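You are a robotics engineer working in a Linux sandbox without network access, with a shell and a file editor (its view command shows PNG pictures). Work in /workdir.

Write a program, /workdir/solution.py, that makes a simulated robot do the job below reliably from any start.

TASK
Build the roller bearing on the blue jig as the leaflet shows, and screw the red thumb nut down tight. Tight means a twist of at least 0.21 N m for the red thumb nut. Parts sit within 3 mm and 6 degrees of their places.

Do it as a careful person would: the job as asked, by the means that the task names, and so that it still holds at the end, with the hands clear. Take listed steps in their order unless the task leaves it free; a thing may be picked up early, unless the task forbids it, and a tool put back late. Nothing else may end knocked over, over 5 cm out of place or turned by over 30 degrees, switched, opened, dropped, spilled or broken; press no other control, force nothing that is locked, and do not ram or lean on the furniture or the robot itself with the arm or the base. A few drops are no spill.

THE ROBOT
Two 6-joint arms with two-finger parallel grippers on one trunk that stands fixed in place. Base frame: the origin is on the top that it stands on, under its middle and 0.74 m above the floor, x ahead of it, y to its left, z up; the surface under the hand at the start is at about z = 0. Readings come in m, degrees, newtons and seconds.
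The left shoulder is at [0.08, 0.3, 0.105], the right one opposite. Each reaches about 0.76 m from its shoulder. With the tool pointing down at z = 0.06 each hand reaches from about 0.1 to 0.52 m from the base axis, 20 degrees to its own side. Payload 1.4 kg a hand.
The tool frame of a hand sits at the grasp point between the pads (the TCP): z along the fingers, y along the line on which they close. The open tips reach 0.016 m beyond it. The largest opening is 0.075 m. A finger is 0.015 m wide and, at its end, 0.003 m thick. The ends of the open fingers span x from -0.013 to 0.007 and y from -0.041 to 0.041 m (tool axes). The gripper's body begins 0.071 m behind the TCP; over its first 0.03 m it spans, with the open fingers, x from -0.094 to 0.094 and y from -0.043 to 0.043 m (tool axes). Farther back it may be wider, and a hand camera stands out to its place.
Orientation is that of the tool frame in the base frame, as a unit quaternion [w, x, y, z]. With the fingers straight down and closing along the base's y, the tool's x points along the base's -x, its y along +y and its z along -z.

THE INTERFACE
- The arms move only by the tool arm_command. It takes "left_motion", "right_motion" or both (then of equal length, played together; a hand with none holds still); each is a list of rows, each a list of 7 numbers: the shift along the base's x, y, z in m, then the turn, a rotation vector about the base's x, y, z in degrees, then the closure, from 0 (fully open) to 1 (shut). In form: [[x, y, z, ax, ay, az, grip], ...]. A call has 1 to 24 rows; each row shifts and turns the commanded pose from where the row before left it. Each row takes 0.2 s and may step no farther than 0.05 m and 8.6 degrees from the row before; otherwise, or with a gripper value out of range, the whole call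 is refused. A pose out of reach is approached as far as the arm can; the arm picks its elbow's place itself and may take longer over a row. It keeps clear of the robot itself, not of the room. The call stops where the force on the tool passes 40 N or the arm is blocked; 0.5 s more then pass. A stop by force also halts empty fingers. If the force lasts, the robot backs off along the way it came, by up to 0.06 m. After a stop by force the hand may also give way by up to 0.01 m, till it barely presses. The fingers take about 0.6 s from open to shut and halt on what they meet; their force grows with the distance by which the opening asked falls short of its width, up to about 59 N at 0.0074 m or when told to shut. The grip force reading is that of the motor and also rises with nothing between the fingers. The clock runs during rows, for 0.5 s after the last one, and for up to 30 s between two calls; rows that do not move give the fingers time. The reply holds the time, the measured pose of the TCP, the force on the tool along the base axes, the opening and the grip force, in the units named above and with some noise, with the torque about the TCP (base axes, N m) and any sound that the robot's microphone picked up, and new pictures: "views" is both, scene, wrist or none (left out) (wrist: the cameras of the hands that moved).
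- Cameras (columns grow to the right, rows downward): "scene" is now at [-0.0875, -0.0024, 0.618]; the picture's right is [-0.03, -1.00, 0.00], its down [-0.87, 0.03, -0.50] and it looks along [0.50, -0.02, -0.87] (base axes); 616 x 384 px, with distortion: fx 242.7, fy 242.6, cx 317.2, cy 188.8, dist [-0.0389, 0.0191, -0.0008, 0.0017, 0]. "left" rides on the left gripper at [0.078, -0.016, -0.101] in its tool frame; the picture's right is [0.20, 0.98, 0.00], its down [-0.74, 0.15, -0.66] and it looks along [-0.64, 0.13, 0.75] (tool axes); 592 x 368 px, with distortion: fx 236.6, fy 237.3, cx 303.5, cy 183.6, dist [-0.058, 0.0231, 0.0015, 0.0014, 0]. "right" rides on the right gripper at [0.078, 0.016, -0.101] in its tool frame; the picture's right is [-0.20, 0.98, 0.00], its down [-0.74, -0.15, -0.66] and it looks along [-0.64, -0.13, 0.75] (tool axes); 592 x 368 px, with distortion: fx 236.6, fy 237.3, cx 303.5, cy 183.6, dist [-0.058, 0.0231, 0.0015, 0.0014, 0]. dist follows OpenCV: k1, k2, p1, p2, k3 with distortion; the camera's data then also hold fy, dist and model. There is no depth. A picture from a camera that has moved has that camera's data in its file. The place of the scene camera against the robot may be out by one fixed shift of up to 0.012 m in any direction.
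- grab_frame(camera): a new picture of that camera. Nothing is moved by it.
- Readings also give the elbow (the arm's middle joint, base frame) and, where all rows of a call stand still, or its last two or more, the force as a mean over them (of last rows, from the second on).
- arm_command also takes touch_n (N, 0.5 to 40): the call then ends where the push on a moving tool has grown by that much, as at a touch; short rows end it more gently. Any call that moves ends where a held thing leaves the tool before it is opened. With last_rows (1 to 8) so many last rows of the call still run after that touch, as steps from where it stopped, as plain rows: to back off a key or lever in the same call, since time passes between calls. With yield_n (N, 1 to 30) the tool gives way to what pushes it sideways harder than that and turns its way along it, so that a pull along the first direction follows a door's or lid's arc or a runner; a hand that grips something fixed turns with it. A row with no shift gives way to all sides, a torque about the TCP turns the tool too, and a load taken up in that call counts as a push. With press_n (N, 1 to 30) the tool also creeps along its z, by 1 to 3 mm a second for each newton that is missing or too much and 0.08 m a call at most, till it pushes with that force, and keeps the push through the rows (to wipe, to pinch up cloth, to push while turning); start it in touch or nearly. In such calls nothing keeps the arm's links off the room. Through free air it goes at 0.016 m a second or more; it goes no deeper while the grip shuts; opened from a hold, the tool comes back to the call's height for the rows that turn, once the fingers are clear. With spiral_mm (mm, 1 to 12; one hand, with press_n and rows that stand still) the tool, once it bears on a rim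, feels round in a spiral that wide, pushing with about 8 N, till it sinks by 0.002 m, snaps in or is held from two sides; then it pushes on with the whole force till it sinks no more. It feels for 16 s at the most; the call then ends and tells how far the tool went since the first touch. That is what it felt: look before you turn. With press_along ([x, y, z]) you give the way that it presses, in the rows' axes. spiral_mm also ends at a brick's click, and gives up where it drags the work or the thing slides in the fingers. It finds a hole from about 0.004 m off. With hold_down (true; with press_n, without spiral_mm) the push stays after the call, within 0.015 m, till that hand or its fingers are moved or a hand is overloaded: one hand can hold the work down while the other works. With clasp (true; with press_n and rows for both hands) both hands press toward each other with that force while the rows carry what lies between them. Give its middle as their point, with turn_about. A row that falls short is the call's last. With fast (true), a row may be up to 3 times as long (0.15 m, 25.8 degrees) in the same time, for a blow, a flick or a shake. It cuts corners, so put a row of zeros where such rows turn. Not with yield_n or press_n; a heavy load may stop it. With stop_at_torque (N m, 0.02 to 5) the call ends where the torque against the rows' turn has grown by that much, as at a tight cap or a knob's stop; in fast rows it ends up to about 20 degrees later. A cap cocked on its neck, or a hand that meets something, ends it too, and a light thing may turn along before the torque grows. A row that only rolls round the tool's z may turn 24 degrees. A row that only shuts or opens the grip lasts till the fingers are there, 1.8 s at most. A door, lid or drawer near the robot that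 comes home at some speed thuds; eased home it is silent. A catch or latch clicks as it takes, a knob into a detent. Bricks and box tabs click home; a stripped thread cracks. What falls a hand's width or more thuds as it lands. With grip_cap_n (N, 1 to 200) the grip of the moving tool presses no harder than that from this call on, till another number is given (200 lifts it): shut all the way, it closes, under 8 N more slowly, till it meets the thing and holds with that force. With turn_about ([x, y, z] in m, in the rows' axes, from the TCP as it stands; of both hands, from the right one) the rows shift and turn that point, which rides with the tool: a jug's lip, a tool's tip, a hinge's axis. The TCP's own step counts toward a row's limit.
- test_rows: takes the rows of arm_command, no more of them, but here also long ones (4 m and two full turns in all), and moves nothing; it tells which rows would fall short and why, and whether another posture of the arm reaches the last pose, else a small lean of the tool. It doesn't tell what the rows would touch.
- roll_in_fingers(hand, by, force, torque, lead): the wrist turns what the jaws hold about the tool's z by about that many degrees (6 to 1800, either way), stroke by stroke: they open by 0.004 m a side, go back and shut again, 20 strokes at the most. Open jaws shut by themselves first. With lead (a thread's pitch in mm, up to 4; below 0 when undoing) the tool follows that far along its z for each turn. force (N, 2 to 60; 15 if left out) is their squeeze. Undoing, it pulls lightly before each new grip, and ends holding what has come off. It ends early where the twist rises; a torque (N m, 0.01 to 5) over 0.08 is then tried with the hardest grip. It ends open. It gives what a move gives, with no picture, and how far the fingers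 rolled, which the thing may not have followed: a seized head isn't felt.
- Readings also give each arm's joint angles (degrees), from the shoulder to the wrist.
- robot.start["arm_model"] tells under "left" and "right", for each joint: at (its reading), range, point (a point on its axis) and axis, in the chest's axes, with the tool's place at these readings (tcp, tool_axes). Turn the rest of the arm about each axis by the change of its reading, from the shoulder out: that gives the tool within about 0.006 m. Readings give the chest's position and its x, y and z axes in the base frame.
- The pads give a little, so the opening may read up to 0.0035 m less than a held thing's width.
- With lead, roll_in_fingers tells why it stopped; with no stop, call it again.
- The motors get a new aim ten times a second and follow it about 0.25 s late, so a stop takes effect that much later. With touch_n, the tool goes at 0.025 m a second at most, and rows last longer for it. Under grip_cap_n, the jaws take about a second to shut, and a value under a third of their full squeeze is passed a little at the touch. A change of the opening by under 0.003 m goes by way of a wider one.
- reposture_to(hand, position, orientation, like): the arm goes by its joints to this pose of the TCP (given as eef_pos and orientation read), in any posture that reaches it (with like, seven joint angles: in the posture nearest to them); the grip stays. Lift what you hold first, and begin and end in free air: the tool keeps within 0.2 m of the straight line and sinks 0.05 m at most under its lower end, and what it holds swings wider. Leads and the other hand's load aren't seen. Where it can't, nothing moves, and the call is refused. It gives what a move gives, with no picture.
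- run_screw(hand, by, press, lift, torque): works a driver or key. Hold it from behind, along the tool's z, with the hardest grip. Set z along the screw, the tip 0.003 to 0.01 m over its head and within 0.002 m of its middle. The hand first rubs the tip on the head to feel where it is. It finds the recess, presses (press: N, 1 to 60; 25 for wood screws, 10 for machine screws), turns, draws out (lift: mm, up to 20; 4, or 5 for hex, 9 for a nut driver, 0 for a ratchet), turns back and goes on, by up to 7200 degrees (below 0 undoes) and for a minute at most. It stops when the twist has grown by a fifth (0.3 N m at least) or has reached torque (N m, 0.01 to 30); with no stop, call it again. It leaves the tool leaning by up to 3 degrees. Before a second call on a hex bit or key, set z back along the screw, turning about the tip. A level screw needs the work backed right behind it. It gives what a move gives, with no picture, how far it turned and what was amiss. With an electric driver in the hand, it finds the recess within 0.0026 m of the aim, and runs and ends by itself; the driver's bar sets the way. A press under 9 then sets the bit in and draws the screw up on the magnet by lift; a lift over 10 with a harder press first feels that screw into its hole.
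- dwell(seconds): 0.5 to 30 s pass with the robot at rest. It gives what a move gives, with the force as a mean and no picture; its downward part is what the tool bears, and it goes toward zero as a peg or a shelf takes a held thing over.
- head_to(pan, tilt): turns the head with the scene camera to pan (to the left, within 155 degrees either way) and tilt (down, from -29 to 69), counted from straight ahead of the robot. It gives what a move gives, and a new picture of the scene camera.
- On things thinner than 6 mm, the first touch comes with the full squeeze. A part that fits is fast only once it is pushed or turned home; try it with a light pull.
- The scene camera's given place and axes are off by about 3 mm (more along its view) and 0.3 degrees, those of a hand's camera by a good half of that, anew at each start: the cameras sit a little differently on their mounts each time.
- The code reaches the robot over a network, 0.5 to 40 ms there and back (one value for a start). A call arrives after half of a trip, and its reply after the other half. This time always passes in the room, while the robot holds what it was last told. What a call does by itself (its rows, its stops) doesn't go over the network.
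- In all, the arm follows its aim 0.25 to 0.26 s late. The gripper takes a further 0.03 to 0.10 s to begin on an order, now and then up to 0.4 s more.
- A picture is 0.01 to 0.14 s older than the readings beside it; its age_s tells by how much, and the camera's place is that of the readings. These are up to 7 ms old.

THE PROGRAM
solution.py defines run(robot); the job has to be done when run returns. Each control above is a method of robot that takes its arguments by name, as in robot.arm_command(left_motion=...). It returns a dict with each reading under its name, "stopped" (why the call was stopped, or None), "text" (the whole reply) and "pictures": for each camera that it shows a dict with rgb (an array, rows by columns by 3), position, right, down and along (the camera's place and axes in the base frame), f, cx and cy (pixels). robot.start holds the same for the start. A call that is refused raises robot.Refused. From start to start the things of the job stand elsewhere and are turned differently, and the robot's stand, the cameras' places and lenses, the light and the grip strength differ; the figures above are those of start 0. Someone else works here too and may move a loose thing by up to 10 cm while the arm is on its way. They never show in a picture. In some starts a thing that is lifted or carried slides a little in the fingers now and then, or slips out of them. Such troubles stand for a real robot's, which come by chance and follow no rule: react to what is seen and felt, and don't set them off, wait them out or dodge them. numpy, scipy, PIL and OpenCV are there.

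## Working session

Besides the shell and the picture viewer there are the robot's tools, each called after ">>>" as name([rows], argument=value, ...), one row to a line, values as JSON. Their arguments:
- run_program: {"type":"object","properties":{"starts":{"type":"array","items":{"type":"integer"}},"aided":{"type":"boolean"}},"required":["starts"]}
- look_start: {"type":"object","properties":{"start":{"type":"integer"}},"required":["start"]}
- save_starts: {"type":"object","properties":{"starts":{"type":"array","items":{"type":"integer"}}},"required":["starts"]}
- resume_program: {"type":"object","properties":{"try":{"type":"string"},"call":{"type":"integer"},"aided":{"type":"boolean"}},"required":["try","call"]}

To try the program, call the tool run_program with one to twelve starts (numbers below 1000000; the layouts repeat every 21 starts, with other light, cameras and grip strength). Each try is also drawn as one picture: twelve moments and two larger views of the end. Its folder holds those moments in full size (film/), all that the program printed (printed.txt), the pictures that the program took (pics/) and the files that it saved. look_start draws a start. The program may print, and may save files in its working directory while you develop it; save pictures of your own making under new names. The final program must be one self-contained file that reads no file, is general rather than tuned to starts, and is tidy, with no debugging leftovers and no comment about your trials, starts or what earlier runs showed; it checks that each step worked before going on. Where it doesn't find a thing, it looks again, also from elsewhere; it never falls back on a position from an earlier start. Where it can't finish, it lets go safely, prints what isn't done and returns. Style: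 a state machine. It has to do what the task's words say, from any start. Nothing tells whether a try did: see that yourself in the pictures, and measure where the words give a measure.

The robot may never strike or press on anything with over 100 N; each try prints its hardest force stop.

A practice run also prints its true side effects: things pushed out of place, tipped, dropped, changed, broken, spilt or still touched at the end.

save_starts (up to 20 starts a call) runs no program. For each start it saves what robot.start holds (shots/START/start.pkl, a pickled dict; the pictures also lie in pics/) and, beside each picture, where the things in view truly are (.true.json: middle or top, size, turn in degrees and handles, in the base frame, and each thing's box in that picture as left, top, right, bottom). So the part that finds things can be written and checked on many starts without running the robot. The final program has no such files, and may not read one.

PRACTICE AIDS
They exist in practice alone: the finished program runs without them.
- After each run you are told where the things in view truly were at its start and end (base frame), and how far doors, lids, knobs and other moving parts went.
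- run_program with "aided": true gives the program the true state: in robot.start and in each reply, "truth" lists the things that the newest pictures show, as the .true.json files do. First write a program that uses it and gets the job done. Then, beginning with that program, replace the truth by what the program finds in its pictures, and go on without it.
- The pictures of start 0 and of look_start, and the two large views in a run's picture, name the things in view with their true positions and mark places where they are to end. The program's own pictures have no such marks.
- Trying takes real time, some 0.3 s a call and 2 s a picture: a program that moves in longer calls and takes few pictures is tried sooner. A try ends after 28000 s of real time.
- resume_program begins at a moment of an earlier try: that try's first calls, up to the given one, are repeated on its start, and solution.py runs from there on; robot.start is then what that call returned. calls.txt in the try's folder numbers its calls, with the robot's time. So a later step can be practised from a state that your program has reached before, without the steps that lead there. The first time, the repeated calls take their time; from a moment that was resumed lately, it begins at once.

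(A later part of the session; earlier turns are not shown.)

View /workdir/v/a.png

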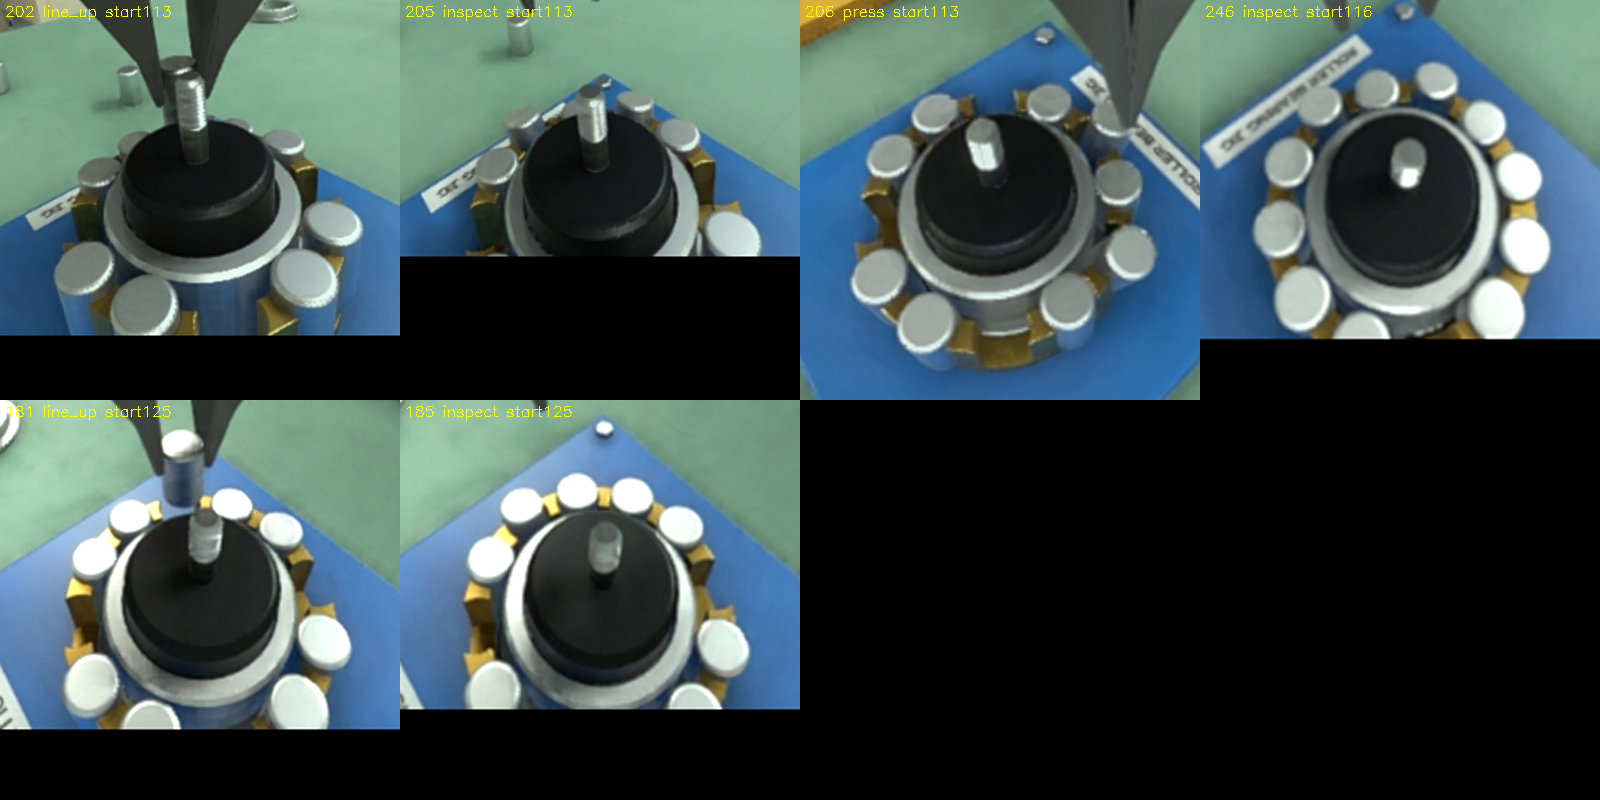

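```bash
cd /workdir && wc -l src/*.py && cat src/n_job.py
```

```text
   203 src/a_kin.py
    76 src/b_view.py
   170 src/c_fit.py
   233 src/d_shapes.py
   116 src/e_survey.py
    43 src/f_body.py
   132 src/g_space.py
   161 src/h_arm.py
   144 src/i_calib.py
   130 src/j_parts.py
   160 src/k_hand.py
   182 src/l_bench.py
   309 src/m_plan.py
   490 src/n_job.py
  2549 total


# --------------------------------------------------------------------------
# The job
# --------------------------------------------------------------------------

HOVER, HOOK_PRESS = 7 * MM, 15 * MM
PAD_SHIFTS = np.array([-5, -3.5, -2, 2, 3.5, 5]) * MM
FLEX = 0.15   # of how far a hand stays short of its aim, the share that the motors do not show
SURVEY_PANS = (0, 45, -45)
NOWHERE = Pose((10.0, 0.0, 0.0))
SNUG, TIGHT = 0.25, 0.45   # N m as read, the wrist's friction included
NUT_GRIP_LEVEL, NUT_TURN_LEVEL = NUT.seat + 3 * MM, NUT.seat - 1 * MM
FREE_TURNS = 4   # the nut needs more than that to get from the stud's tip to the disc
MOST_SETBACKS, MOST_MOVES, MOST_SEARCHES, MOST_TRIES, MOST_TURNS = 10, 30, 2, 5, 12


class Aim:
    """Where to aim a held part, given that it may be off from where it seems, most of all along the line of sight."""

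    def __init__(self, sight):
        draws = np.random.default_rng(0).standard_t(3, (2000, 4))
        self.errors = (0.45 * draws[:, :3] + 1.1 * draws[:, 3:] * sight) * MM
        self.weights, self.shift, self.tries = np.ones(len(draws)), np.zeros(3), 0

    def chances(self, shifts):
        """For each shift and each error, whether the part goes in."""
        return ramp(np.linalg.norm((shifts[:, None] + self.errors)[..., :2], axis=2), 1.4 * MM, 0.8 * MM)

    def landed(self, offset, rim):
        """Aim anew, as the part landed at offset from its entry; rim gives the height of what lies around that."""
        places = offset + self.errors
        self.weights *= 1 - 0.95 * self.chances(offset[None])[0]
        if rim:
            self.weights /= 1 + ((places[:, 2] - rim(places)) / (0.7 * MM)) ** 2
        shifts = grid_shifts(4 * MM, 0.3 * MM)
        self.shift, self.tries = shifts[np.argmax(self.chances(shifts) @ self.weights)], self.tries + 1


class Step:
    """What has been tried for the part that comes next."""

    def __init__(self):
        self.setbacks = self.moves = self.searches = 0
        self.failed, self.outlooks = [], []
        self.turned, self.twists, self.stroke, self.grip = 0.0, [0.0], None, None

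    def shuns(self, part):
        return sum(flat_distance(part.pose.p, place) < 0.01 for place in self.failed) > 1


class Job:
    """The state machine: each state is a method that returns the next one."""

    def __init__(self, robot):
        self.robot = robot
        self.hands = [Hand(robot, name) for name in SIDE]
        self.hand = self.bench = self.planner = self.move = self.stand = self.aim = None
        self.calibrated, self.step = [], Step()

    def run(self, state):
        while state:
            try:
                state = state()
            except (Setback, self.robot.Refused) as setback:
                print("Setback:", setback)
                self.step.setbacks += 1
                if state in (self.approach, self.grasp):
                    self.planner.mishaps.append(self.move)
                state = self.recover if self.step.setbacks <= MOST_SETBACKS else self.give_up

    # ---- looking and travelling ------------------------------------------

    def scene(self, reply):
        view = View(reply["pictures"]["scene"])
        colour = view.bench_colour()
        view.balance(BENCH_GREEN if colour is None else colour)
        hide_stand(view)
        for hand in self.hands:
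            hide_arm(view, hand.name, hand.arm.q, hand.arm.opening)
        return view

    def look(self):
        """The working hand's last picture, with its camera's pose checked against the jig."""
        hand = self.hand
        if hand.part and not hand.grips(hand.part.kind):
            raise Setback(f"the {hand.part.kind.name} slipped out")
        view, state = hand.view(), hand.arm.state
        covers = [(hand.eye.tool(*state) @ hand.held, hand.part.kind.tube)] if hand.part else []
        self.bench.sight(hand.eye, state, view, covers)
        hand.bias = view.pose @ hand.eye.camera(state).inv()
        return view

    def way(self, hand, start, goal, opening=None, margin=0.012):
        """Legs from one posture to another, above the parts."""
        points = np.vstack([hand.points(), hand.points(opening)])
        way = find_way(self.planner.space(hand), hand.eye, start, goal, points, margin)
        if way is None:
            raise Setback(f"no free way for the {hand.name} arm")
        return [(q, BRISK) for q in way]

    def travel(self, hand, goal, opening=None, settle=2, margin=0.012):
        """Go to a posture, and take a picture there unless the arm is not to settle."""
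        hand.bias = Pose()
        hand.arm.follow(self.way(hand, hand.arm.links, goal, opening, margin), opening, settle, look=settle > 0)

    def park(self, hand):
        if np.abs(hand.arm.q - park_posture(hand.name)).max() > 5 * DEG:
            self.travel(hand, park_posture(hand.name), FULL_OPENING, settle=0)

    def use(self, hand):
        """Make hand the working one; at its first use its arm is calibrated."""
        self.park(self.planner.other(hand))
        self.hand = hand
        if hand not in self.calibrated:
            shots = []
            for q in self.planner.sighting_postures(hand, 6):
                self.travel(hand, q, FULL_OPENING, settle=3, margin=0.025)
                hand.check_mount()
                shots.append((hand.arm.state, hand.view()))
            if not self.bench.calibrate(hand.eye, shots):
                raise Setback(f"the {hand.name} camera did not find the jig")
            self.calibrated.append(hand)
        return hand

    # ---- handling ----------------------------------------------------------

    def far_ring(self):
        """(hand, part, poses of the tool) for drawing the next part nearer; None if it cannot be drawn."""
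        for part in self.bench.loose:
            if part.kind is self.bench.next_kind and not self.step.shuns(part):
                for hand in sorted(self.hands, key=lambda hand: flat_distance(arm_base(hand.name), part.pose.p)):
                    tools = self.planner.drawing(hand, part)
                    if tools:
                        return hand, part, tools
        return None

    def descent(self):
        """The tool's pose at the part to be taken, and legs down to it, slow beside the part.

        Where the robot would meet its own body, the pads take the part off their middle.
        """
        move, hand, kind = self.move, self.hand, self.move.part.kind
        along, beside = unit(np.cross(move.grip.R[:, 1], UP)), kind.height - kind.pinch[2] + 8 * MM
        planned = (move.grip.to_world(PAD) - kind.pinch) @ along
        for shift in [0.0] + sorted(PAD_SHIFTS - planned, key=abs):
            tool = move.pick.pose @ move.grip.shifted(along * shift)
            legs = hand.shaft(tool, [CARRY_LEVEL, beside])
            legs += legs[-1:] + hand.shaft(tool, [beside, 0.0], 2 * SLOW)
            if hand.arm.reaches(hand.arm.course(legs)[0]):
                return tool, legs
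        raise Setback(f"the {kind.name} is too near the robot's body for this grip")

    def lift_to(self, stand):
        """Legs that lift the held part from where it is and take it above a stand."""
        hand = self.hand
        over_jig = flat_distance(hand.part_pose.p, self.bench.jig.p) < OUTER.radius
        legs = hand.lift((OVER_STUD if over_jig else CARRY_LEVEL) - hand.part_pose.p[2])
        hand.bias = Pose()
        return legs + self.way(hand, legs[-1][0], stand.above)

    def let_go(self, level, opening, look=False):
        """Open the fingers and lift their tips to a level."""
        hand = self.hand
        hand.hold(None, None)
        hand.arm.follow(hand.lift(level - hand.tip_level), min(opening, FULL_OPENING), 1 + look, look, open_first=True)

    def put_down_here(self):
        hand = self.hand
        if hand.part:
            hand.arm.follow(hand.shaft(hand.tool, [0.0, -hand.part_pose.p[2]], SLOW), settle=2)

    def entry(self):
        """The pose at which the held part enters its place."""
        return Pose(self.bench.entry(self.hand.part.kind) + self.aim.shift, self.stand.pose.R)

    def hover(self, legs, level):
        """After legs, come from a level to just above the entry, from where the shoulder alone gets there."""
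        hand, entry = self.hand, self.entry()
        tool = entry @ hand.held.inv()
        down = hand.shaft(tool, [level - entry.p[2], HOVER + 6 * MM, 0.0])
        posture = down.pop()[0]
        posture[1] += HOVER / joint_twists(hand.name, posture, entry.p)[2, 1]
        hand.arm.learn(*hand.arm.follow(legs + down + [(posture, GENTLE)], settle=3, look=True))

    def watch(self):
        """Measure the part in the fingers and those on the jig in the last picture."""
        hand, kind = self.hand, self.hand.part.kind
        view = self.look()
        if not hand.measure_held(view) and self.step.setbacks < 4:
            raise Setback(f"the {kind.name} has shifted in the fingers")
        if kind is not OUTER:
            self.bench.watch_built(view, [(hand.part_pose, kind.tube)])

    def around_nut(self, yaws, level):
        """Legs that turn the hand about the stud."""
        tools = [Pose(self.bench.jig.p + UP * level, rot_z(yaw)) @ self.step.grip for yaw in yaws]
        return [(q, BRISK) for q in map(self.hand.posture, tools) if q is not None]

    def nut_yaws(self):
        """The yaws of the stroke that lie behind the hand and those that lie ahead of it."""
        stroke = self.step.stroke
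        now = (self.hand.tool @ self.step.grip.inv()).yaw
        at = int(np.argmin(np.abs(wrap(np.array(stroke) - now))))
        return stroke[at::-1], stroke[at + 1:]

    def built_in(self, pose):
        self.bench.built.append(Part(self.bench.next_kind, pose))
        self.step = Step()
        return self.choose

    # ---- states ----------------------------------------------------------

    def begin(self):
        """Find the jig, the tray and the leaflet."""
        view = self.scene(self.robot.start)
        jig = find_jig(view)
        for pan in SURVEY_PANS:
            if jig is None:
                view = self.scene(self.robot.head_to(pan=pan / 2, tilt=52))
                jig = find_jig(view)
        if jig is None:
            print("Not done: nothing is built, as the blue jig was not found.")
            return None
        self.bench = Bench(find_borders([view]), jig, find_tray(view), find_leaflet(view, jig) or NOWHERE,
                           [hand.eye for hand in self.hands])
        self.planner = Planner(self.bench, self.hands)
        for hand in self.hands:
            hand.check_mount()
        return self.survey

    def survey(self):
        """Find the loose parts with the head camera, the arms out of its way."""
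        bench = self.bench
        for hand in self.hands:
            self.park(hand)
        views = [self.scene(self.robot.head_to(pan=pan, tilt=62)) for pan in SURVEY_PANS]
        if not self.calibrated:
            bench.leaflet = find_leaflet(views[0], bench.jig) or bench.leaflet
            bench.sight(bench.head, views[0].told, views[0], rough=True)
            self.use(self.planner.builder)
            bench.leaflet = upright(bench.leaflet.shifted(bench.head.x[:3]))
        for view in views:
            bench.sight(bench.head, view.told, view)
        bench.loose, bench.borders = [], find_borders(views)
        for view in views:
            bench.add(find_parts(view, bench.wanted(), (0.42, 0.0), (0.52, 0.8), bench.ground))
        return self.choose

    def search(self):
        """Look for the next part: with the head camera, then from close by, outward from where a part went missing."""
        step = self.step
        if not step.outlooks:
            step.searches += 1
            step.failed, step.outlooks = [], self.planner.outlooks(self.bench.last_loss)
            return self.survey if step.searches <= MOST_SEARCHES else self.give_up
        hand, posture, place = step.outlooks.pop(0)
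        self.travel(self.use(hand), posture, FULL_OPENING, margin=0.02)
        self.bench.refresh(self.look(), place, 0.16)
        return self.choose

    def choose(self):
        step = self.step
        if self.bench.next_kind is None:
            return self.finish
        self.move = self.planner.next_move(self.hand, [part for part in self.bench.loose if not step.shuns(part)])
        if self.move is None and not self.far_ring():
            return self.search
        step.moves += 1
        return self.give_up if step.moves > MOST_MOVES else self.approach if self.move else self.draw_near

    def draw_near(self):
        """Hook the shut fingertips into a ring that is too far to be taken, and draw it nearer."""
        hand, part, tools = self.far_ring()
        self.travel(self.use(hand), hand.raised(tools[0], CARRY_LEVEL), 0.0)
        tools = part in self.bench.refresh(self.look(), part.pose.p) and self.planner.drawing(hand, part)
        self.step.failed.append(part.pose.p)
        self.bench.forget(part)
        if tools:
            legs = hand.shaft(tools[0], [0.03, -HOOK_PRESS], 2 * SLOW)
            legs += [leg for tool in tools for leg in hand.shaft(tool, [0.0, -HOOK_PRESS], 2 * SLOW)]
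            hand.arm.follow(legs)
            self.let_go(OVER_STUD, 0.0, look=True)
            self.bench.refresh(self.look(), part.pose.p, 0.25)
        return self.choose

    def approach(self):
        """Go above the part, and see whether it is still there."""
        move, hand = self.move, self.use(self.move.hand)
        part, kind, expected = move.part, move.part.kind, move.part.pose.p
        self.travel(hand, move.pick.above, kind.widths[0])
        if part not in self.bench.refresh(self.look(), expected):
            self.step.failed.append(expected)
            self.bench.forget(part)
            return self.choose
        move.pick = part.kind is kind and self.planner.taking(hand, part, part.pose, move.grip, move.pick.pose)
        return self.grasp if move.pick and flat_distance(expected, part.pose.p) < 0.015 else self.choose

    def grasp(self):
        move, hand = self.move, self.hand
        part, kind = move.part, move.part.kind
        tool, legs = self.descent()
        self.step.failed.append(part.pose.p)
        hand.arm.learn(*hand.arm.follow(legs, settle=2))
        if (hand.tool.p - tool.p)[2] < 9 * MM:
            hand.trim(hand.tool.to_world(PAD), tool.to_world(PAD), np.array([0.9, 1.3, 1.3]) * MM)
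        if (hand.tool.p - tool.p)[2] > 4.5 * MM:
            raise Setback(f"the fingers did not get down beside the {kind.name}")
        hand.arm.set_opening(0.0, look=True)
        if not hand.grips(kind):
            raise Setback(f"the fingers missed the {kind.name}")
        self.step.failed.pop()
        self.bench.forget(part)
        view, across = self.look(), hand.tool.R[:, 1]
        hand.hold(part, hand.tool.inv() @ move.pick.pose.shifted(across * ((hand.tool.p - tool.p) @ across)))
        hand.measure_held(view, standing=True)
        return self.carry if move.direct else self.set_down

    def set_down(self):
        """Leave the held part on a free place of the bench."""
        hand, part = self.hand, self.hand.part
        stand = self.planner.leaving(hand, part, hand.held.inv()) or self.planner.leaving(hand, part, self.move.grip)
        if stand is None:
            raise Setback(f"no place to leave the {part.kind.name}")
        hand.arm.follow(self.lift_to(stand), settle=2, look=True)
        self.bench.refresh(self.look(), stand.pose.p)
        if self.planner.free_room(part, stand.pose.p) < 8 * MM:
            raise Setback(f"the place for the {part.kind.name} is taken")
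        tool = stand.pose @ hand.held.inv()
        hand.arm.follow(hand.shaft(tool, [CARRY_LEVEL, 6 * MM]) + hand.shaft(tool, [6 * MM, -2 * MM], SLOW), settle=2)
        part.pose, part.brought = upright(hand.part_pose @ Pose(UP * part.kind.height / 2)), True
        part.kind = ROLLER if abs(stand.pose.R[2, 0]) > 0.5 else part.kind
        self.let_go(CARRY_LEVEL + part.kind.pinch[2], hand.arm.opening + 2 * LET_GO)
        self.bench.loose.append(part)
        return self.choose

    def carry(self):
        hand, kind = self.hand, self.hand.part.kind
        self.stand = self.planner.entering(hand, kind, hand.held.inv()) or self.planner.entering(hand, kind, self.move.grip)
        if self.stand is None:
            raise Setback(f"the {kind.name} cannot be built in as it is held")
        self.aim = Aim(self.stand.pose.R @ unit(hand.held.to_local(hand.eye.mount.p) - UP * kind.height / 2))
        legs = self.lift_to(self.stand)
        if kind is ROLLER:
            self.hover(legs + legs[-1:], OVER_STUD)
        else:
            hand.arm.follow(legs, settle=2, look=True)
            self.watch()
            self.hover([], hand.part_pose.p[2])
        return self.line_up

    def line_up(self):
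        """Bring the part, as the camera shows it, level and straight above its entry."""
        hand = self.hand
        for _ in range(3):
            self.watch()
            pose, goal = hand.part_pose, self.entry().p
            if pose.R[2, 2] < np.cos(3 * DEG) or pose.p[2] < goal[2] + 2 * MM:
                self.hover([], pose.p[2])
            elif hand.trim(pose.p, goal, np.array([np.inf, 0.35, 0.3]) * MM) > 2.5 * MM:
                hand.arm.send([hand.arm.aim], look=True)
            else:
                break
        return self.insert

    def insert(self):
        """Lower the part gently; if it lands on a rim, lift it and line it up again."""
        hand, kind = self.hand, self.hand.part.kind
        entry = self.entry()
        tool = Pose(entry.p, hand.part_pose.R) @ hand.held.inv()
        depth = kind.entry - kind.release + (2 * MM if kind.release == kind.seat else 0)
        start = hand.arm.links + hand.swung(hand.part_pose.p, entry.p - UP * 2 * MM) * [0, 1, 0, 0, 0, 0]
        first = min(depth, 12 * MM)
        hand.arm.follow([(start, SLOW)] + hand.shaft(tool, [-2 * MM, -first], SLOW), settle=2)
        offset = hand.part_pose.p - self.bench.entry(kind)
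        if offset[2] > min(5 * MM - first, -3.2 * MM):
            self.aim.landed(offset + UP * FLEX * (offset[2] + first), self.bench.pocket_rim if kind is ROLLER else None)
            if self.aim.tries == MOST_TRIES:
                raise Setback(f"the {kind.name} did not go in")
            self.hover([], hand.part_pose.p[2])
            return self.line_up
        if depth > first:
            hand.arm.follow(hand.shaft(tool, [-first, -depth], 2 * SLOW), settle=2)
        if kind is not NUT:
            return self.release
        self.step.stroke, self.step.grip, self.step.twists = self.planner.stroke(hand, self.move.grip), hand.held.inv(), [0.0]
        hand.hold(None, None)
        return self.screw

    def screw(self):
        """Turn the nut clockwise for one stroke, in shorter steps once it begins to bind."""
        arm, yaws, twists = self.hand.arm, self.nut_yaws()[1], self.step.twists
        while yaws and min(twists[-2:]) < TIGHT:
            count = 1 if twists[-1] > SNUG else 3 if self.step.turned > FREE_TURNS * 2 * np.pi else 16
            legs, yaws = self.around_nut(yaws[:count], NUT_TURN_LEVEL), yaws[count:]
            if legs:
                arm.follow(legs)
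                twists.append(arm.reply[arm.name + "_ft_torque"][2])
                self.step.turned += len(legs) * STROKE_STEP
        if twists[-1] > SNUG:
            arm.send([arm.q + arm.lead(arm.q, 0)])
        if min(twists[-2:]) >= TIGHT:
            return self.release
        return self.regrip if self.step.turned < MOST_TURNS * 2 * np.pi else self.give_up

    def regrip(self):
        """Turn the open fingers back, and take the nut again."""
        hand, step = self.hand, self.step
        step.grip = self.move.grip
        hand.arm.follow(self.around_nut(self.nut_yaws()[0], NUT_GRIP_LEVEL), NUT.widths[0], settle=2, open_first=True)
        hand.arm.set_opening(0.0)
        if not hand.grips(NUT):
            step.stroke = None
            raise Setback("the thumb nut is not on the stud")
        return self.screw

    def release(self):
        self.let_go(OVER_STUD, self.hand.arm.opening + LET_GO * (3 if self.step.stroke else 1), look=True)
        return self.inspect

    def inspect(self):
        """See whether the part that left the fingers over the jig sits in its place."""
        view = self.look()
        self.bench.watch_built(view, [])
        pose = self.bench.seated(view, self.bench.next_kind)
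        if pose:
            return self.built_in(pose)
        self.bench.refresh(view, self.bench.jig.p, 0.2)
        return self.press

    def press(self):
        """Push the part home with the shut fingertips; where they stop tells whether it is there."""
        hand, kind = self.hand, self.bench.next_kind
        seat = self.bench.seat(kind)
        top, proud = kind.seat + kind.height, np.inf
        for turn in (15, 195, 105, 285) if kind.face[0] else (0, 0):
            point = seat + heading(turn * DEG) * (kind.radius - 2.5 * MM) * (kind.face[0] > 0) + UP * kind.height
            stand, grip = self.planner.touching(hand, self.bench.jig.to_world(point))
            self.travel(hand, stand.above, 0.0)
            self.look()
            tool = stand.pose @ grip
            hand.arm.follow(hand.shaft(tool, [hand.tip_level - top, 0.015]) + hand.shaft(tool, [0.015, -0.014], SLOW), settle=2)
            before, proud = proud, hand.tip_level - top
            hand.arm.follow(hand.lift(max(OVER_STUD, top + 0.015) - hand.tip_level))
            if proud < -2.5 * MM:
                self.step.stroke = None
                return self.choose
            if max(proud, before if kind.face[0] else 0.0) < 2.5 * MM:
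                return self.built_in(Pose(seat))
        raise Setback(f"the {kind.name} stands proud of its place")

    def recover(self):
        """Get clear of the work; a part that is still held is put down, to be taken anew."""
        hand = self.hand
        if hand is None:
            return self.survey
        if hand.part and hand.grips(hand.part.kind):
            return self.set_down
        if self.step.stroke and hand.tip_level < STUD[3]:
            return self.regrip
        lost, over_jig = hand.part, flat_distance(hand.tool.to_world(PAD), self.bench.jig.p) < OUTER.radius + 0.02
        self.bench.last_loss = hand.tool.p if lost else self.bench.last_loss
        opening = self.move.part.kind.widths[0] if self.move and not over_jig else hand.arm.opening + LET_GO
        self.let_go(OVER_STUD, opening, look=True)
        if lost and over_jig:
            return self.inspect
        self.bench.refresh(self.look(), hand.tool.p, 0.2)
        return self.choose

    def finish(self):
        for hand in self.hands:
            self.park(hand)
        print("The bearing is built and the thumb nut is tight.")

    def give_up(self):
        """Put down what is held, get the hands clear, and tell what is left to do."""
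        hand = self.hand
        ways_out = [self.set_down] if hand and hand.part and hand.grips(hand.part.kind) else []
        ways_out += [self.put_down_here, lambda: self.let_go(OVER_STUD, hand.arm.opening + 2 * LET_GO)] if hand else []
        for action in ways_out + [lambda each=each: self.park(each) for each in self.hands]:
            try:
                action()
            except (Setback, self.robot.Refused) as setback:
                print("Setback:", setback)
        print("Not done:", ", ".join(kind.name for kind in STEPS[len(self.bench.built):]))


def run(robot):
    job = Job(robot)
    job.run(job.begin)
```

```bash
cd /workdir && cat src/j_parts.py src/k_hand.py
```

```text
# --------------------------------------------------------------------------
# The loose parts
# --------------------------------------------------------------------------


@dataclass(eq=False)
class Kind:
    """A kind of part.  Lengths are given in mm."""

    name: str
    shape: object   # its outline, see fit_outline
    cue: object     # its colour against the bench
    mass: float
    size: tuple     # radius and height
    face: tuple     # bore, radius and height of the flat ring by which it is spotted
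    beside: tuple   # radii between which the bench shows around that ring
    pinch: tuple    # where the fingertips hold it: ahead of its axis, beside it, above its foot
    widths: tuple   # the opening on the way to it, the least and the most when it is held
    levels: tuple   # its foot above the jig's plate: where it enters, is let go, and is seated
    turn: float = 0.0   # after what turn it looks the same; 0 if it is round
    close: object = None   # its outline on the jig, if that differs
    held: object = None    # its outline in the fingers, if that differs again

    def __post_init__(self):
        for name in ("size", "face", "beside", "pinch", "widths", "levels"):
            setattr(self, name, np.array(getattr(self, name)) * MM)
        self.close = self.close or self.shape
        self.held = self.held or self.close
        self.radius, self.height = self.size
        self.core = self.radius if self.face[0] else 7.5 * MM
        self.tube = (max(self.face[0] - 1 * MM, 0.0), self.radius, 0.0, self.height)
        self.entry, self.release, self.seat = self.levels + PLATE_TOP


INNER = Kind("inner ring", inner_ring_shape, STEEL, 0.29, (32.5, 31), (23, 28.5, 31), (35, 42),
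             (0, 0, 11.5), (75, 53, 60), (44.5, 0, 0), held=partial(ring_silhouette, (27.9, 32.3, 31, 22.5, 0.3, 0.3)))
CAGE = Kind("cage", cage_shape, BRASS, 0.15, (41.5, 27), (32, 43, 12), (54, 62),
            (27.4, 0, 9), (75, 57, 67), (5, 0, 0), POCKET_STEP)
ROLLER = Kind("roller", roller_shape, STEEL, 0.035, (7.5, 25), (0, 6, 25), (11, 17),
              (0, 0, 15.5), (32, 10, 16), (28, 17.5, 5), held=held_roller_shape)
OUTER = Kind("outer ring", outer_ring_shape, STEEL, 0.47, (50, 36), (45, 49.5, 36), (53, 59),
             (-4, 47.2, 20), (26, 1.5, 8), (30, 12, 0), held=partial(ring_silhouette, (50, 50, 36, 44.3, 0.9, 1.1)))
ANGLE = Kind("angle ring", angle_ring_shape, STEEL, 0.14, (32.5, 14), (23, 30, 12), (36, 43),
             (0, 0, 6.8), (75, 50, 66), (44.5, 31, 31), held=partial(ring_silhouette, (27.7, 32.5, 14, 22.5, 0.25, 0.75)))
DISC = Kind("clamp disc", disc_shape, BLACK, 0.17, (27, 10), (6, 23, 8), (32, 38),
            (0, 0, 2.2), (72, 48, 55), (69, 45, 45), close=close_disc_shape, held=held_disc_shape)
NUT = Kind("thumb nut", nut_shape, RED, 0.03, (15, 16), (5, 14, 12), (24, 30),
           (0, 0, 3.5), (50, 26, 34), (69, 60, 55), close=close_nut_shape)
FALLEN = Kind("fallen roller", fallen_roller_shape, BRIGHT, 0.035, (14, 15), (0, 7, 13), (17, 23),
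              (0, 0, 2), (36, 10, 27), (0, 0, 0), np.pi)
KINDS = (OUTER, CAGE, INNER, ANGLE, DISC, NUT, ROLLER)
ROLLERS = (ROLLER, FALLEN)


class Part:
    """A part as it was last seen; pose is that of the middle of its foot."""

    def __init__(self, kind, pose, merit=1.0):
        self.kind, self.pose, self.merit, self.brought = kind, pose, merit, False

    def obstacle(self):
        if self.kind is FALLEN:
            return capsule(*self.pose.to_world(block((-6 * MM, 6 * MM), [0], [ROLLER.radius])), 9 * MM)
        return column(self.pose.p, self.kind.radius, self.pose.p[2] + self.kind.height)


def spot(view, kind, middle, half, level):
    """The places on a level, best first, where the colours in a view suggest a kind of part."""
    plan = Plan(view, level + kind.face[2], middle, half)
    shade = plan.rgb @ kind.cue
    inside, beside = plan.ring(*kind.face[:2]), plan.ring(*kind.beside)
    shares = [plan.total(1, kernel) for kernel in (inside, beside)]
    score = (plan.mean(shade, inside, 0.01) - plan.mean(shade, beside, 0.01)) * (np.minimum(*shares) > 0.4)
    if not level:
        score *= ramp(plan.mean(plan.bench(), beside, 0.01), 0.15, 0.45)
    return [place + UP * level for place, _ in plan.peaks(score, 0.04, max(kind.radius / 2, 0.012), 40)]


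def fit_part(view, kind, place, search=4 * MM):
    """The best fit of a part that stands near place."""
    pose = Pose(place)
    if kind.turn:
        shifts = grid_shifts(search + 2 * MM, 1.5 * MM)
        pose = max((Pose(place, rot_z(turn)) for turn in np.arange(0, kind.turn, 5 * DEG)),
                   key=lambda p: match_scores(view, kind.shape(p.to_local(view.pose.p)).moved(p), shifts).max())
    depth = 1.5 * MM if kind.radius > 0.02 else 0.1 * MM
    spread = np.array([8 * MM, 8 * MM, depth, 0.005, 0.005, 0.1 if kind.turn else 1e-4])
    return fit_outline(view, kind.shape, pose, spread, search, reaches=(2.5, 2, 2), slack=1.1 * MM)


def identify(view, kind, place, search=4 * MM, expected=False):
    """The part of a kind that a view shows near place, or None."""
    fit = fit_part(view, kind, place, search)
    if fit.support > (0.6 if expected else 0.85 if kind in ROLLERS else 0.72) and fit.count >= (24 if kind is FALLEN else 14):
        return Part(kind, upright(fit.pose, place[2]), fit.support * min(1, fit.count / 24) * (0.9 if place[2] else 1))
    return None


def recognise(view, part):
    """A known part as a view shows it, or None; a roller may turn out to lie, or to stand."""
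    found = [identify(view, part.kind, part.pose.p, 10 * MM, expected=True)]
    if part.kind in ROLLERS and not (found[0] and found[0].merit > 0.95):
        found.append(identify(view, FALLEN if part.kind is ROLLER else ROLLER, part.pose.p, 12 * MM))
    return max(filter(None, found), key=lambda again: again.merit, default=None)


def find_parts(view, kinds, middle, half, ground, level=0.0):
    """The parts of these kinds that a view shows on a level around middle.

    ground(place) gives the level on which a part can stand there, or None.
    """
    found = []
    for kind in kinds:
        places = [place for place in spot(view, kind, middle, half, level) if ground(place) == level]
        if kind in ROLLERS:
            places = [place for place in places if all(flat_distance(place, big.pose.p) > big.kind.radius + 0.012
                                                       for big in found if big.kind not in ROLLERS)]
        found += filter(None, (identify(view, kind, place) for place in places[:{ROLLER: 20, FALLEN: 8}.get(kind, 3)]))
    return distinct(found)


def distinct(parts):
    """Of parts that would stand in the same place, the one that was seen best."""
    kept = []
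    for part in sorted(parts, key=lambda p: (p.kind in ROLLERS, -p.merit)):
        if all(flat_distance(part.pose.p, other.pose.p) > part.kind.core + other.kind.core - 1.5 * MM for other in kept):
            kept.append(part)
    return kept


# --------------------------------------------------------------------------
# A hand with its camera and what it holds
# --------------------------------------------------------------------------

PAD = np.array([0.0, 0.0, 11 * MM])
MOUNT_DOUBT = np.array([1.7 * MM] * 3 + [0.17 * DEG] * 3)
WRIST_RESERVE = 1.2 * DEG
SWUNG = [1, 3, 4]


def grip_pose(pinch, pitch):
    """The pose of the tool whose fingertips are at pinch."""
    R = tool_axes(0.0, pitch)
    lowest = ((finger_blocks(0.0)[0] - PAD) @ R.T)[:, 2].min()
    return Pose(pinch - UP * lowest - R @ PAD, R)


def part_points(kind):
    return np.vstack([circle_edge(r, z, STEEL, 12).points for r, z in
                      ((kind.radius, 0), (kind.radius / 2, 0), (kind.radius, kind.height))])


class Hand:
    """An arm, its camera and the part in its fingers.

    bias moves the calibrated pose of the tool to where the last picture put it;
    held is the pose of the part in the tool's frame.
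    """

    def __init__(self, robot, name):
        self.name, self.arm = name, Arm(robot, name)
        self.told_mount = forward(name, self.arm.q).inv() @ View(robot.start["pictures"][name]).told
        self.eye = Eye(name, self.arm.q, self.told_mount)
        self.bias, self.mounts, self.bench_colour = Pose(), [], BENCH_GREEN
        self.part = self.held = None

    @property
    def tool(self):
        return self.bias @ self.eye.tool(*self.arm.state)

    @property
    def part_pose(self):
        return self.tool @ self.held

    @property
    def tip_level(self):
        return self.tool.to_world(np.vstack(finger_blocks(self.arm.opening)))[:, 2].min()

    def grips(self, kind):
        """Whether the fingers stand as they do on a part of this kind."""
        return kind.widths[1] < self.arm.opening < kind.widths[2]

    def hold(self, part, held):
        self.part, self.held = part, held
        self.arm.load = (part.kind.mass, held.to_world(UP * part.kind.height / 2)) if part else NO_LOAD

    def points(self, opening=None):
        points = hand_points(self.name, self.arm.opening if opening is None else opening)
        return np.vstack([points, self.held.to_world(part_points(self.part.kind))]) if self.part else points

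    def view(self):
        """The picture that came with the last move."""
        view = View(self.arm.reply["pictures"][self.name], self.eye.camera(self.arm.state))
        colour = view.bench_colour()
        self.bench_colour = self.bench_colour if colour is None else colour
        hide_hand(view, self.eye.tool(*self.arm.state), self.arm.opening)
        return view.balance(self.bench_colour)

    def check_mount(self):
        """Measure the camera's seat on the hand by the open fingers in its picture."""
        view, fingers = self.view(), finger_shape(self.arm.opening)
        view.pose, view.hidden = self.told_mount, view.hidden * 0
        fit = fit_outline(view, lambda eye: fingers, Pose(), MOUNT_DOUBT, pivot=view.pose.p, reaches=(6, 4, 2.5, 1.5, 1.5))
        if fit.support > 0.85:
            self.mounts.append(self.told_mount.twist_to(fit.pose.inv() @ self.told_mount))
            self.eye.first_mount = self.told_mount.nudged(np.median(self.mounts, axis=0))

    def measure_held(self, view, standing=False):
        """Measure the part in the fingers, which may still stand on the bench, and tell whether it was made out.

        A ring may sit higher or lower between the pads than thought; a roller is too small to tell that from a shift.
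        """
        tool, kind, fits = self.tool, self.part.kind, []
        small = kind in ROLLERS
        for slide in (None,) if small else (None, 0, -3, 3, 6, 9):
            wide = slide is not None
            shift = [2 if wide else 1.2 if standing else 0.5] * 2 + [0.3 if small else 2 if wide else 1]
            tilt = [0.2, 0.2] if standing else [2 if kind is OUTER else 0.2, 0.3 if small else 3 if wide else 1]
            doubt = np.r_[shift, tilt, 2 if standing and kind.turn else 0.2] * np.repeat([MM, DEG], 3)
            fit = fit_outline(view, kind.held, self.part_pose.shifted(-UP * (slide or 0) * MM), np.kron(np.eye(2), tool.R) * doubt,
                              5 * MM * wide, pivot=tool.to_world(PAD))
            fits.append((fit.support - 0.08 * wide, fit.pose))
            if fit.support > 0.9:
                break
        support, pose = max(fits, key=lambda fit: fit[0])
        if support > (0.7 if small and not standing else 0.5):
            self.held = tool.inv() @ pose
        return support > (0.47 if small else 0.62)

    def posture(self, tool, exact=True):
        """The posture that puts the tool at a pose; None if the arm cannot take it."""
        if exact:
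            q = self.eye.posture(self.bias.inv() @ tool, 0, self.arm.load)
        else:
            q = inverse(self.name, self.eye.foot.inv() @ tool)
            q = None if q is None else q - self.eye.zeros
        return q if joint_room(q) > (0 if exact else WRIST_RESERVE) else None

    def raised(self, tool, height, exact=True):
        """The posture with the tool so much higher, leaning outward if the wrist needs that."""
        pad = Pose(tool.to_world(PAD))
        across = unit(np.cross(pad.p - arm_base(self.name), UP))
        for lean in np.arange(0, 0.01 + abs(height) * 0.3 / MM, 1.5) * DEG:
            for sign in (1, -1):
                q = self.posture(pad.nudged(np.r_[UP * height, across * lean * sign]) @ pad.inv() @ tool, exact)
                if joint_room(q) > min(WRIST_RESERVE, height * 0.1 * DEG / MM):
                    return q
        return None

    def shaft(self, tool, heights, pace=GENTLE):
        """Legs along the vertical through a pose of the tool, by way of these heights above it."""
        heights = [h for a, b in zip(heights, heights[1:]) for h in np.linspace(a, b, 2 + int(abs(b - a) / 0.019))[1:]]
        legs = [(self.raised(tool, height), pace) for height in heights]
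        if any(q is None for q, _ in legs):
            raise Setback(f"the {self.name} arm cannot go straight up or down there")
        return legs

    def lift(self, height):
        """Legs that lift the tool: straight up if the arm can, else by the shoulder alone."""
        try:
            return self.shaft(self.tool, [0.0, max(height, 1 * MM)])
        except Setback:
            links = self.arm.links
            return [(links + np.eye(6)[1] * height / joint_twists(self.name, links, self.tool.p)[2, 1], GENTLE)]

    def swung(self, point, goal):
        """Turns of shoulder and wrist that bring a point that rides on the tool to goal."""
        links, turn = self.arm.links, np.zeros(6)
        start = self.eye.tool(links, 0, self.arm.load)
        local = self.tool.to_local(point)
        for _ in range(3):
            now = self.eye.tool(links + turn, 0, self.arm.load).to_world(local)
            slope = joint_twists(self.name, links + turn, now)[:3, SWUNG]
            turn[SWUNG] += np.linalg.solve(slope, goal - point - (now - start.to_world(local)))
        return turn

    def trim(self, point, goal, tolerances):
        """Bring a point to goal by shoulder, wrist pitch and wrist yaw, each within its tolerance in m.

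        Returns how far the wrist had to move it.
        """
        turn, limits = self.swung(point, goal), np.full(6, np.inf)
        levers = np.linalg.norm(joint_twists(self.name, self.arm.q, point)[:3, SWUNG], axis=0)
        limits[SWUNG] = tolerances / levers
        if joint_room(self.arm.links + turn) < -1 * DEG or np.abs(turn[3:]).max() > 4 * DEG:
            raise Setback(f"the {self.name} hand is too far off its place")
        self.arm.trim(self.arm.links + turn, limits)
        return np.linalg.norm((turn[SWUNG] * levers)[1:])
```

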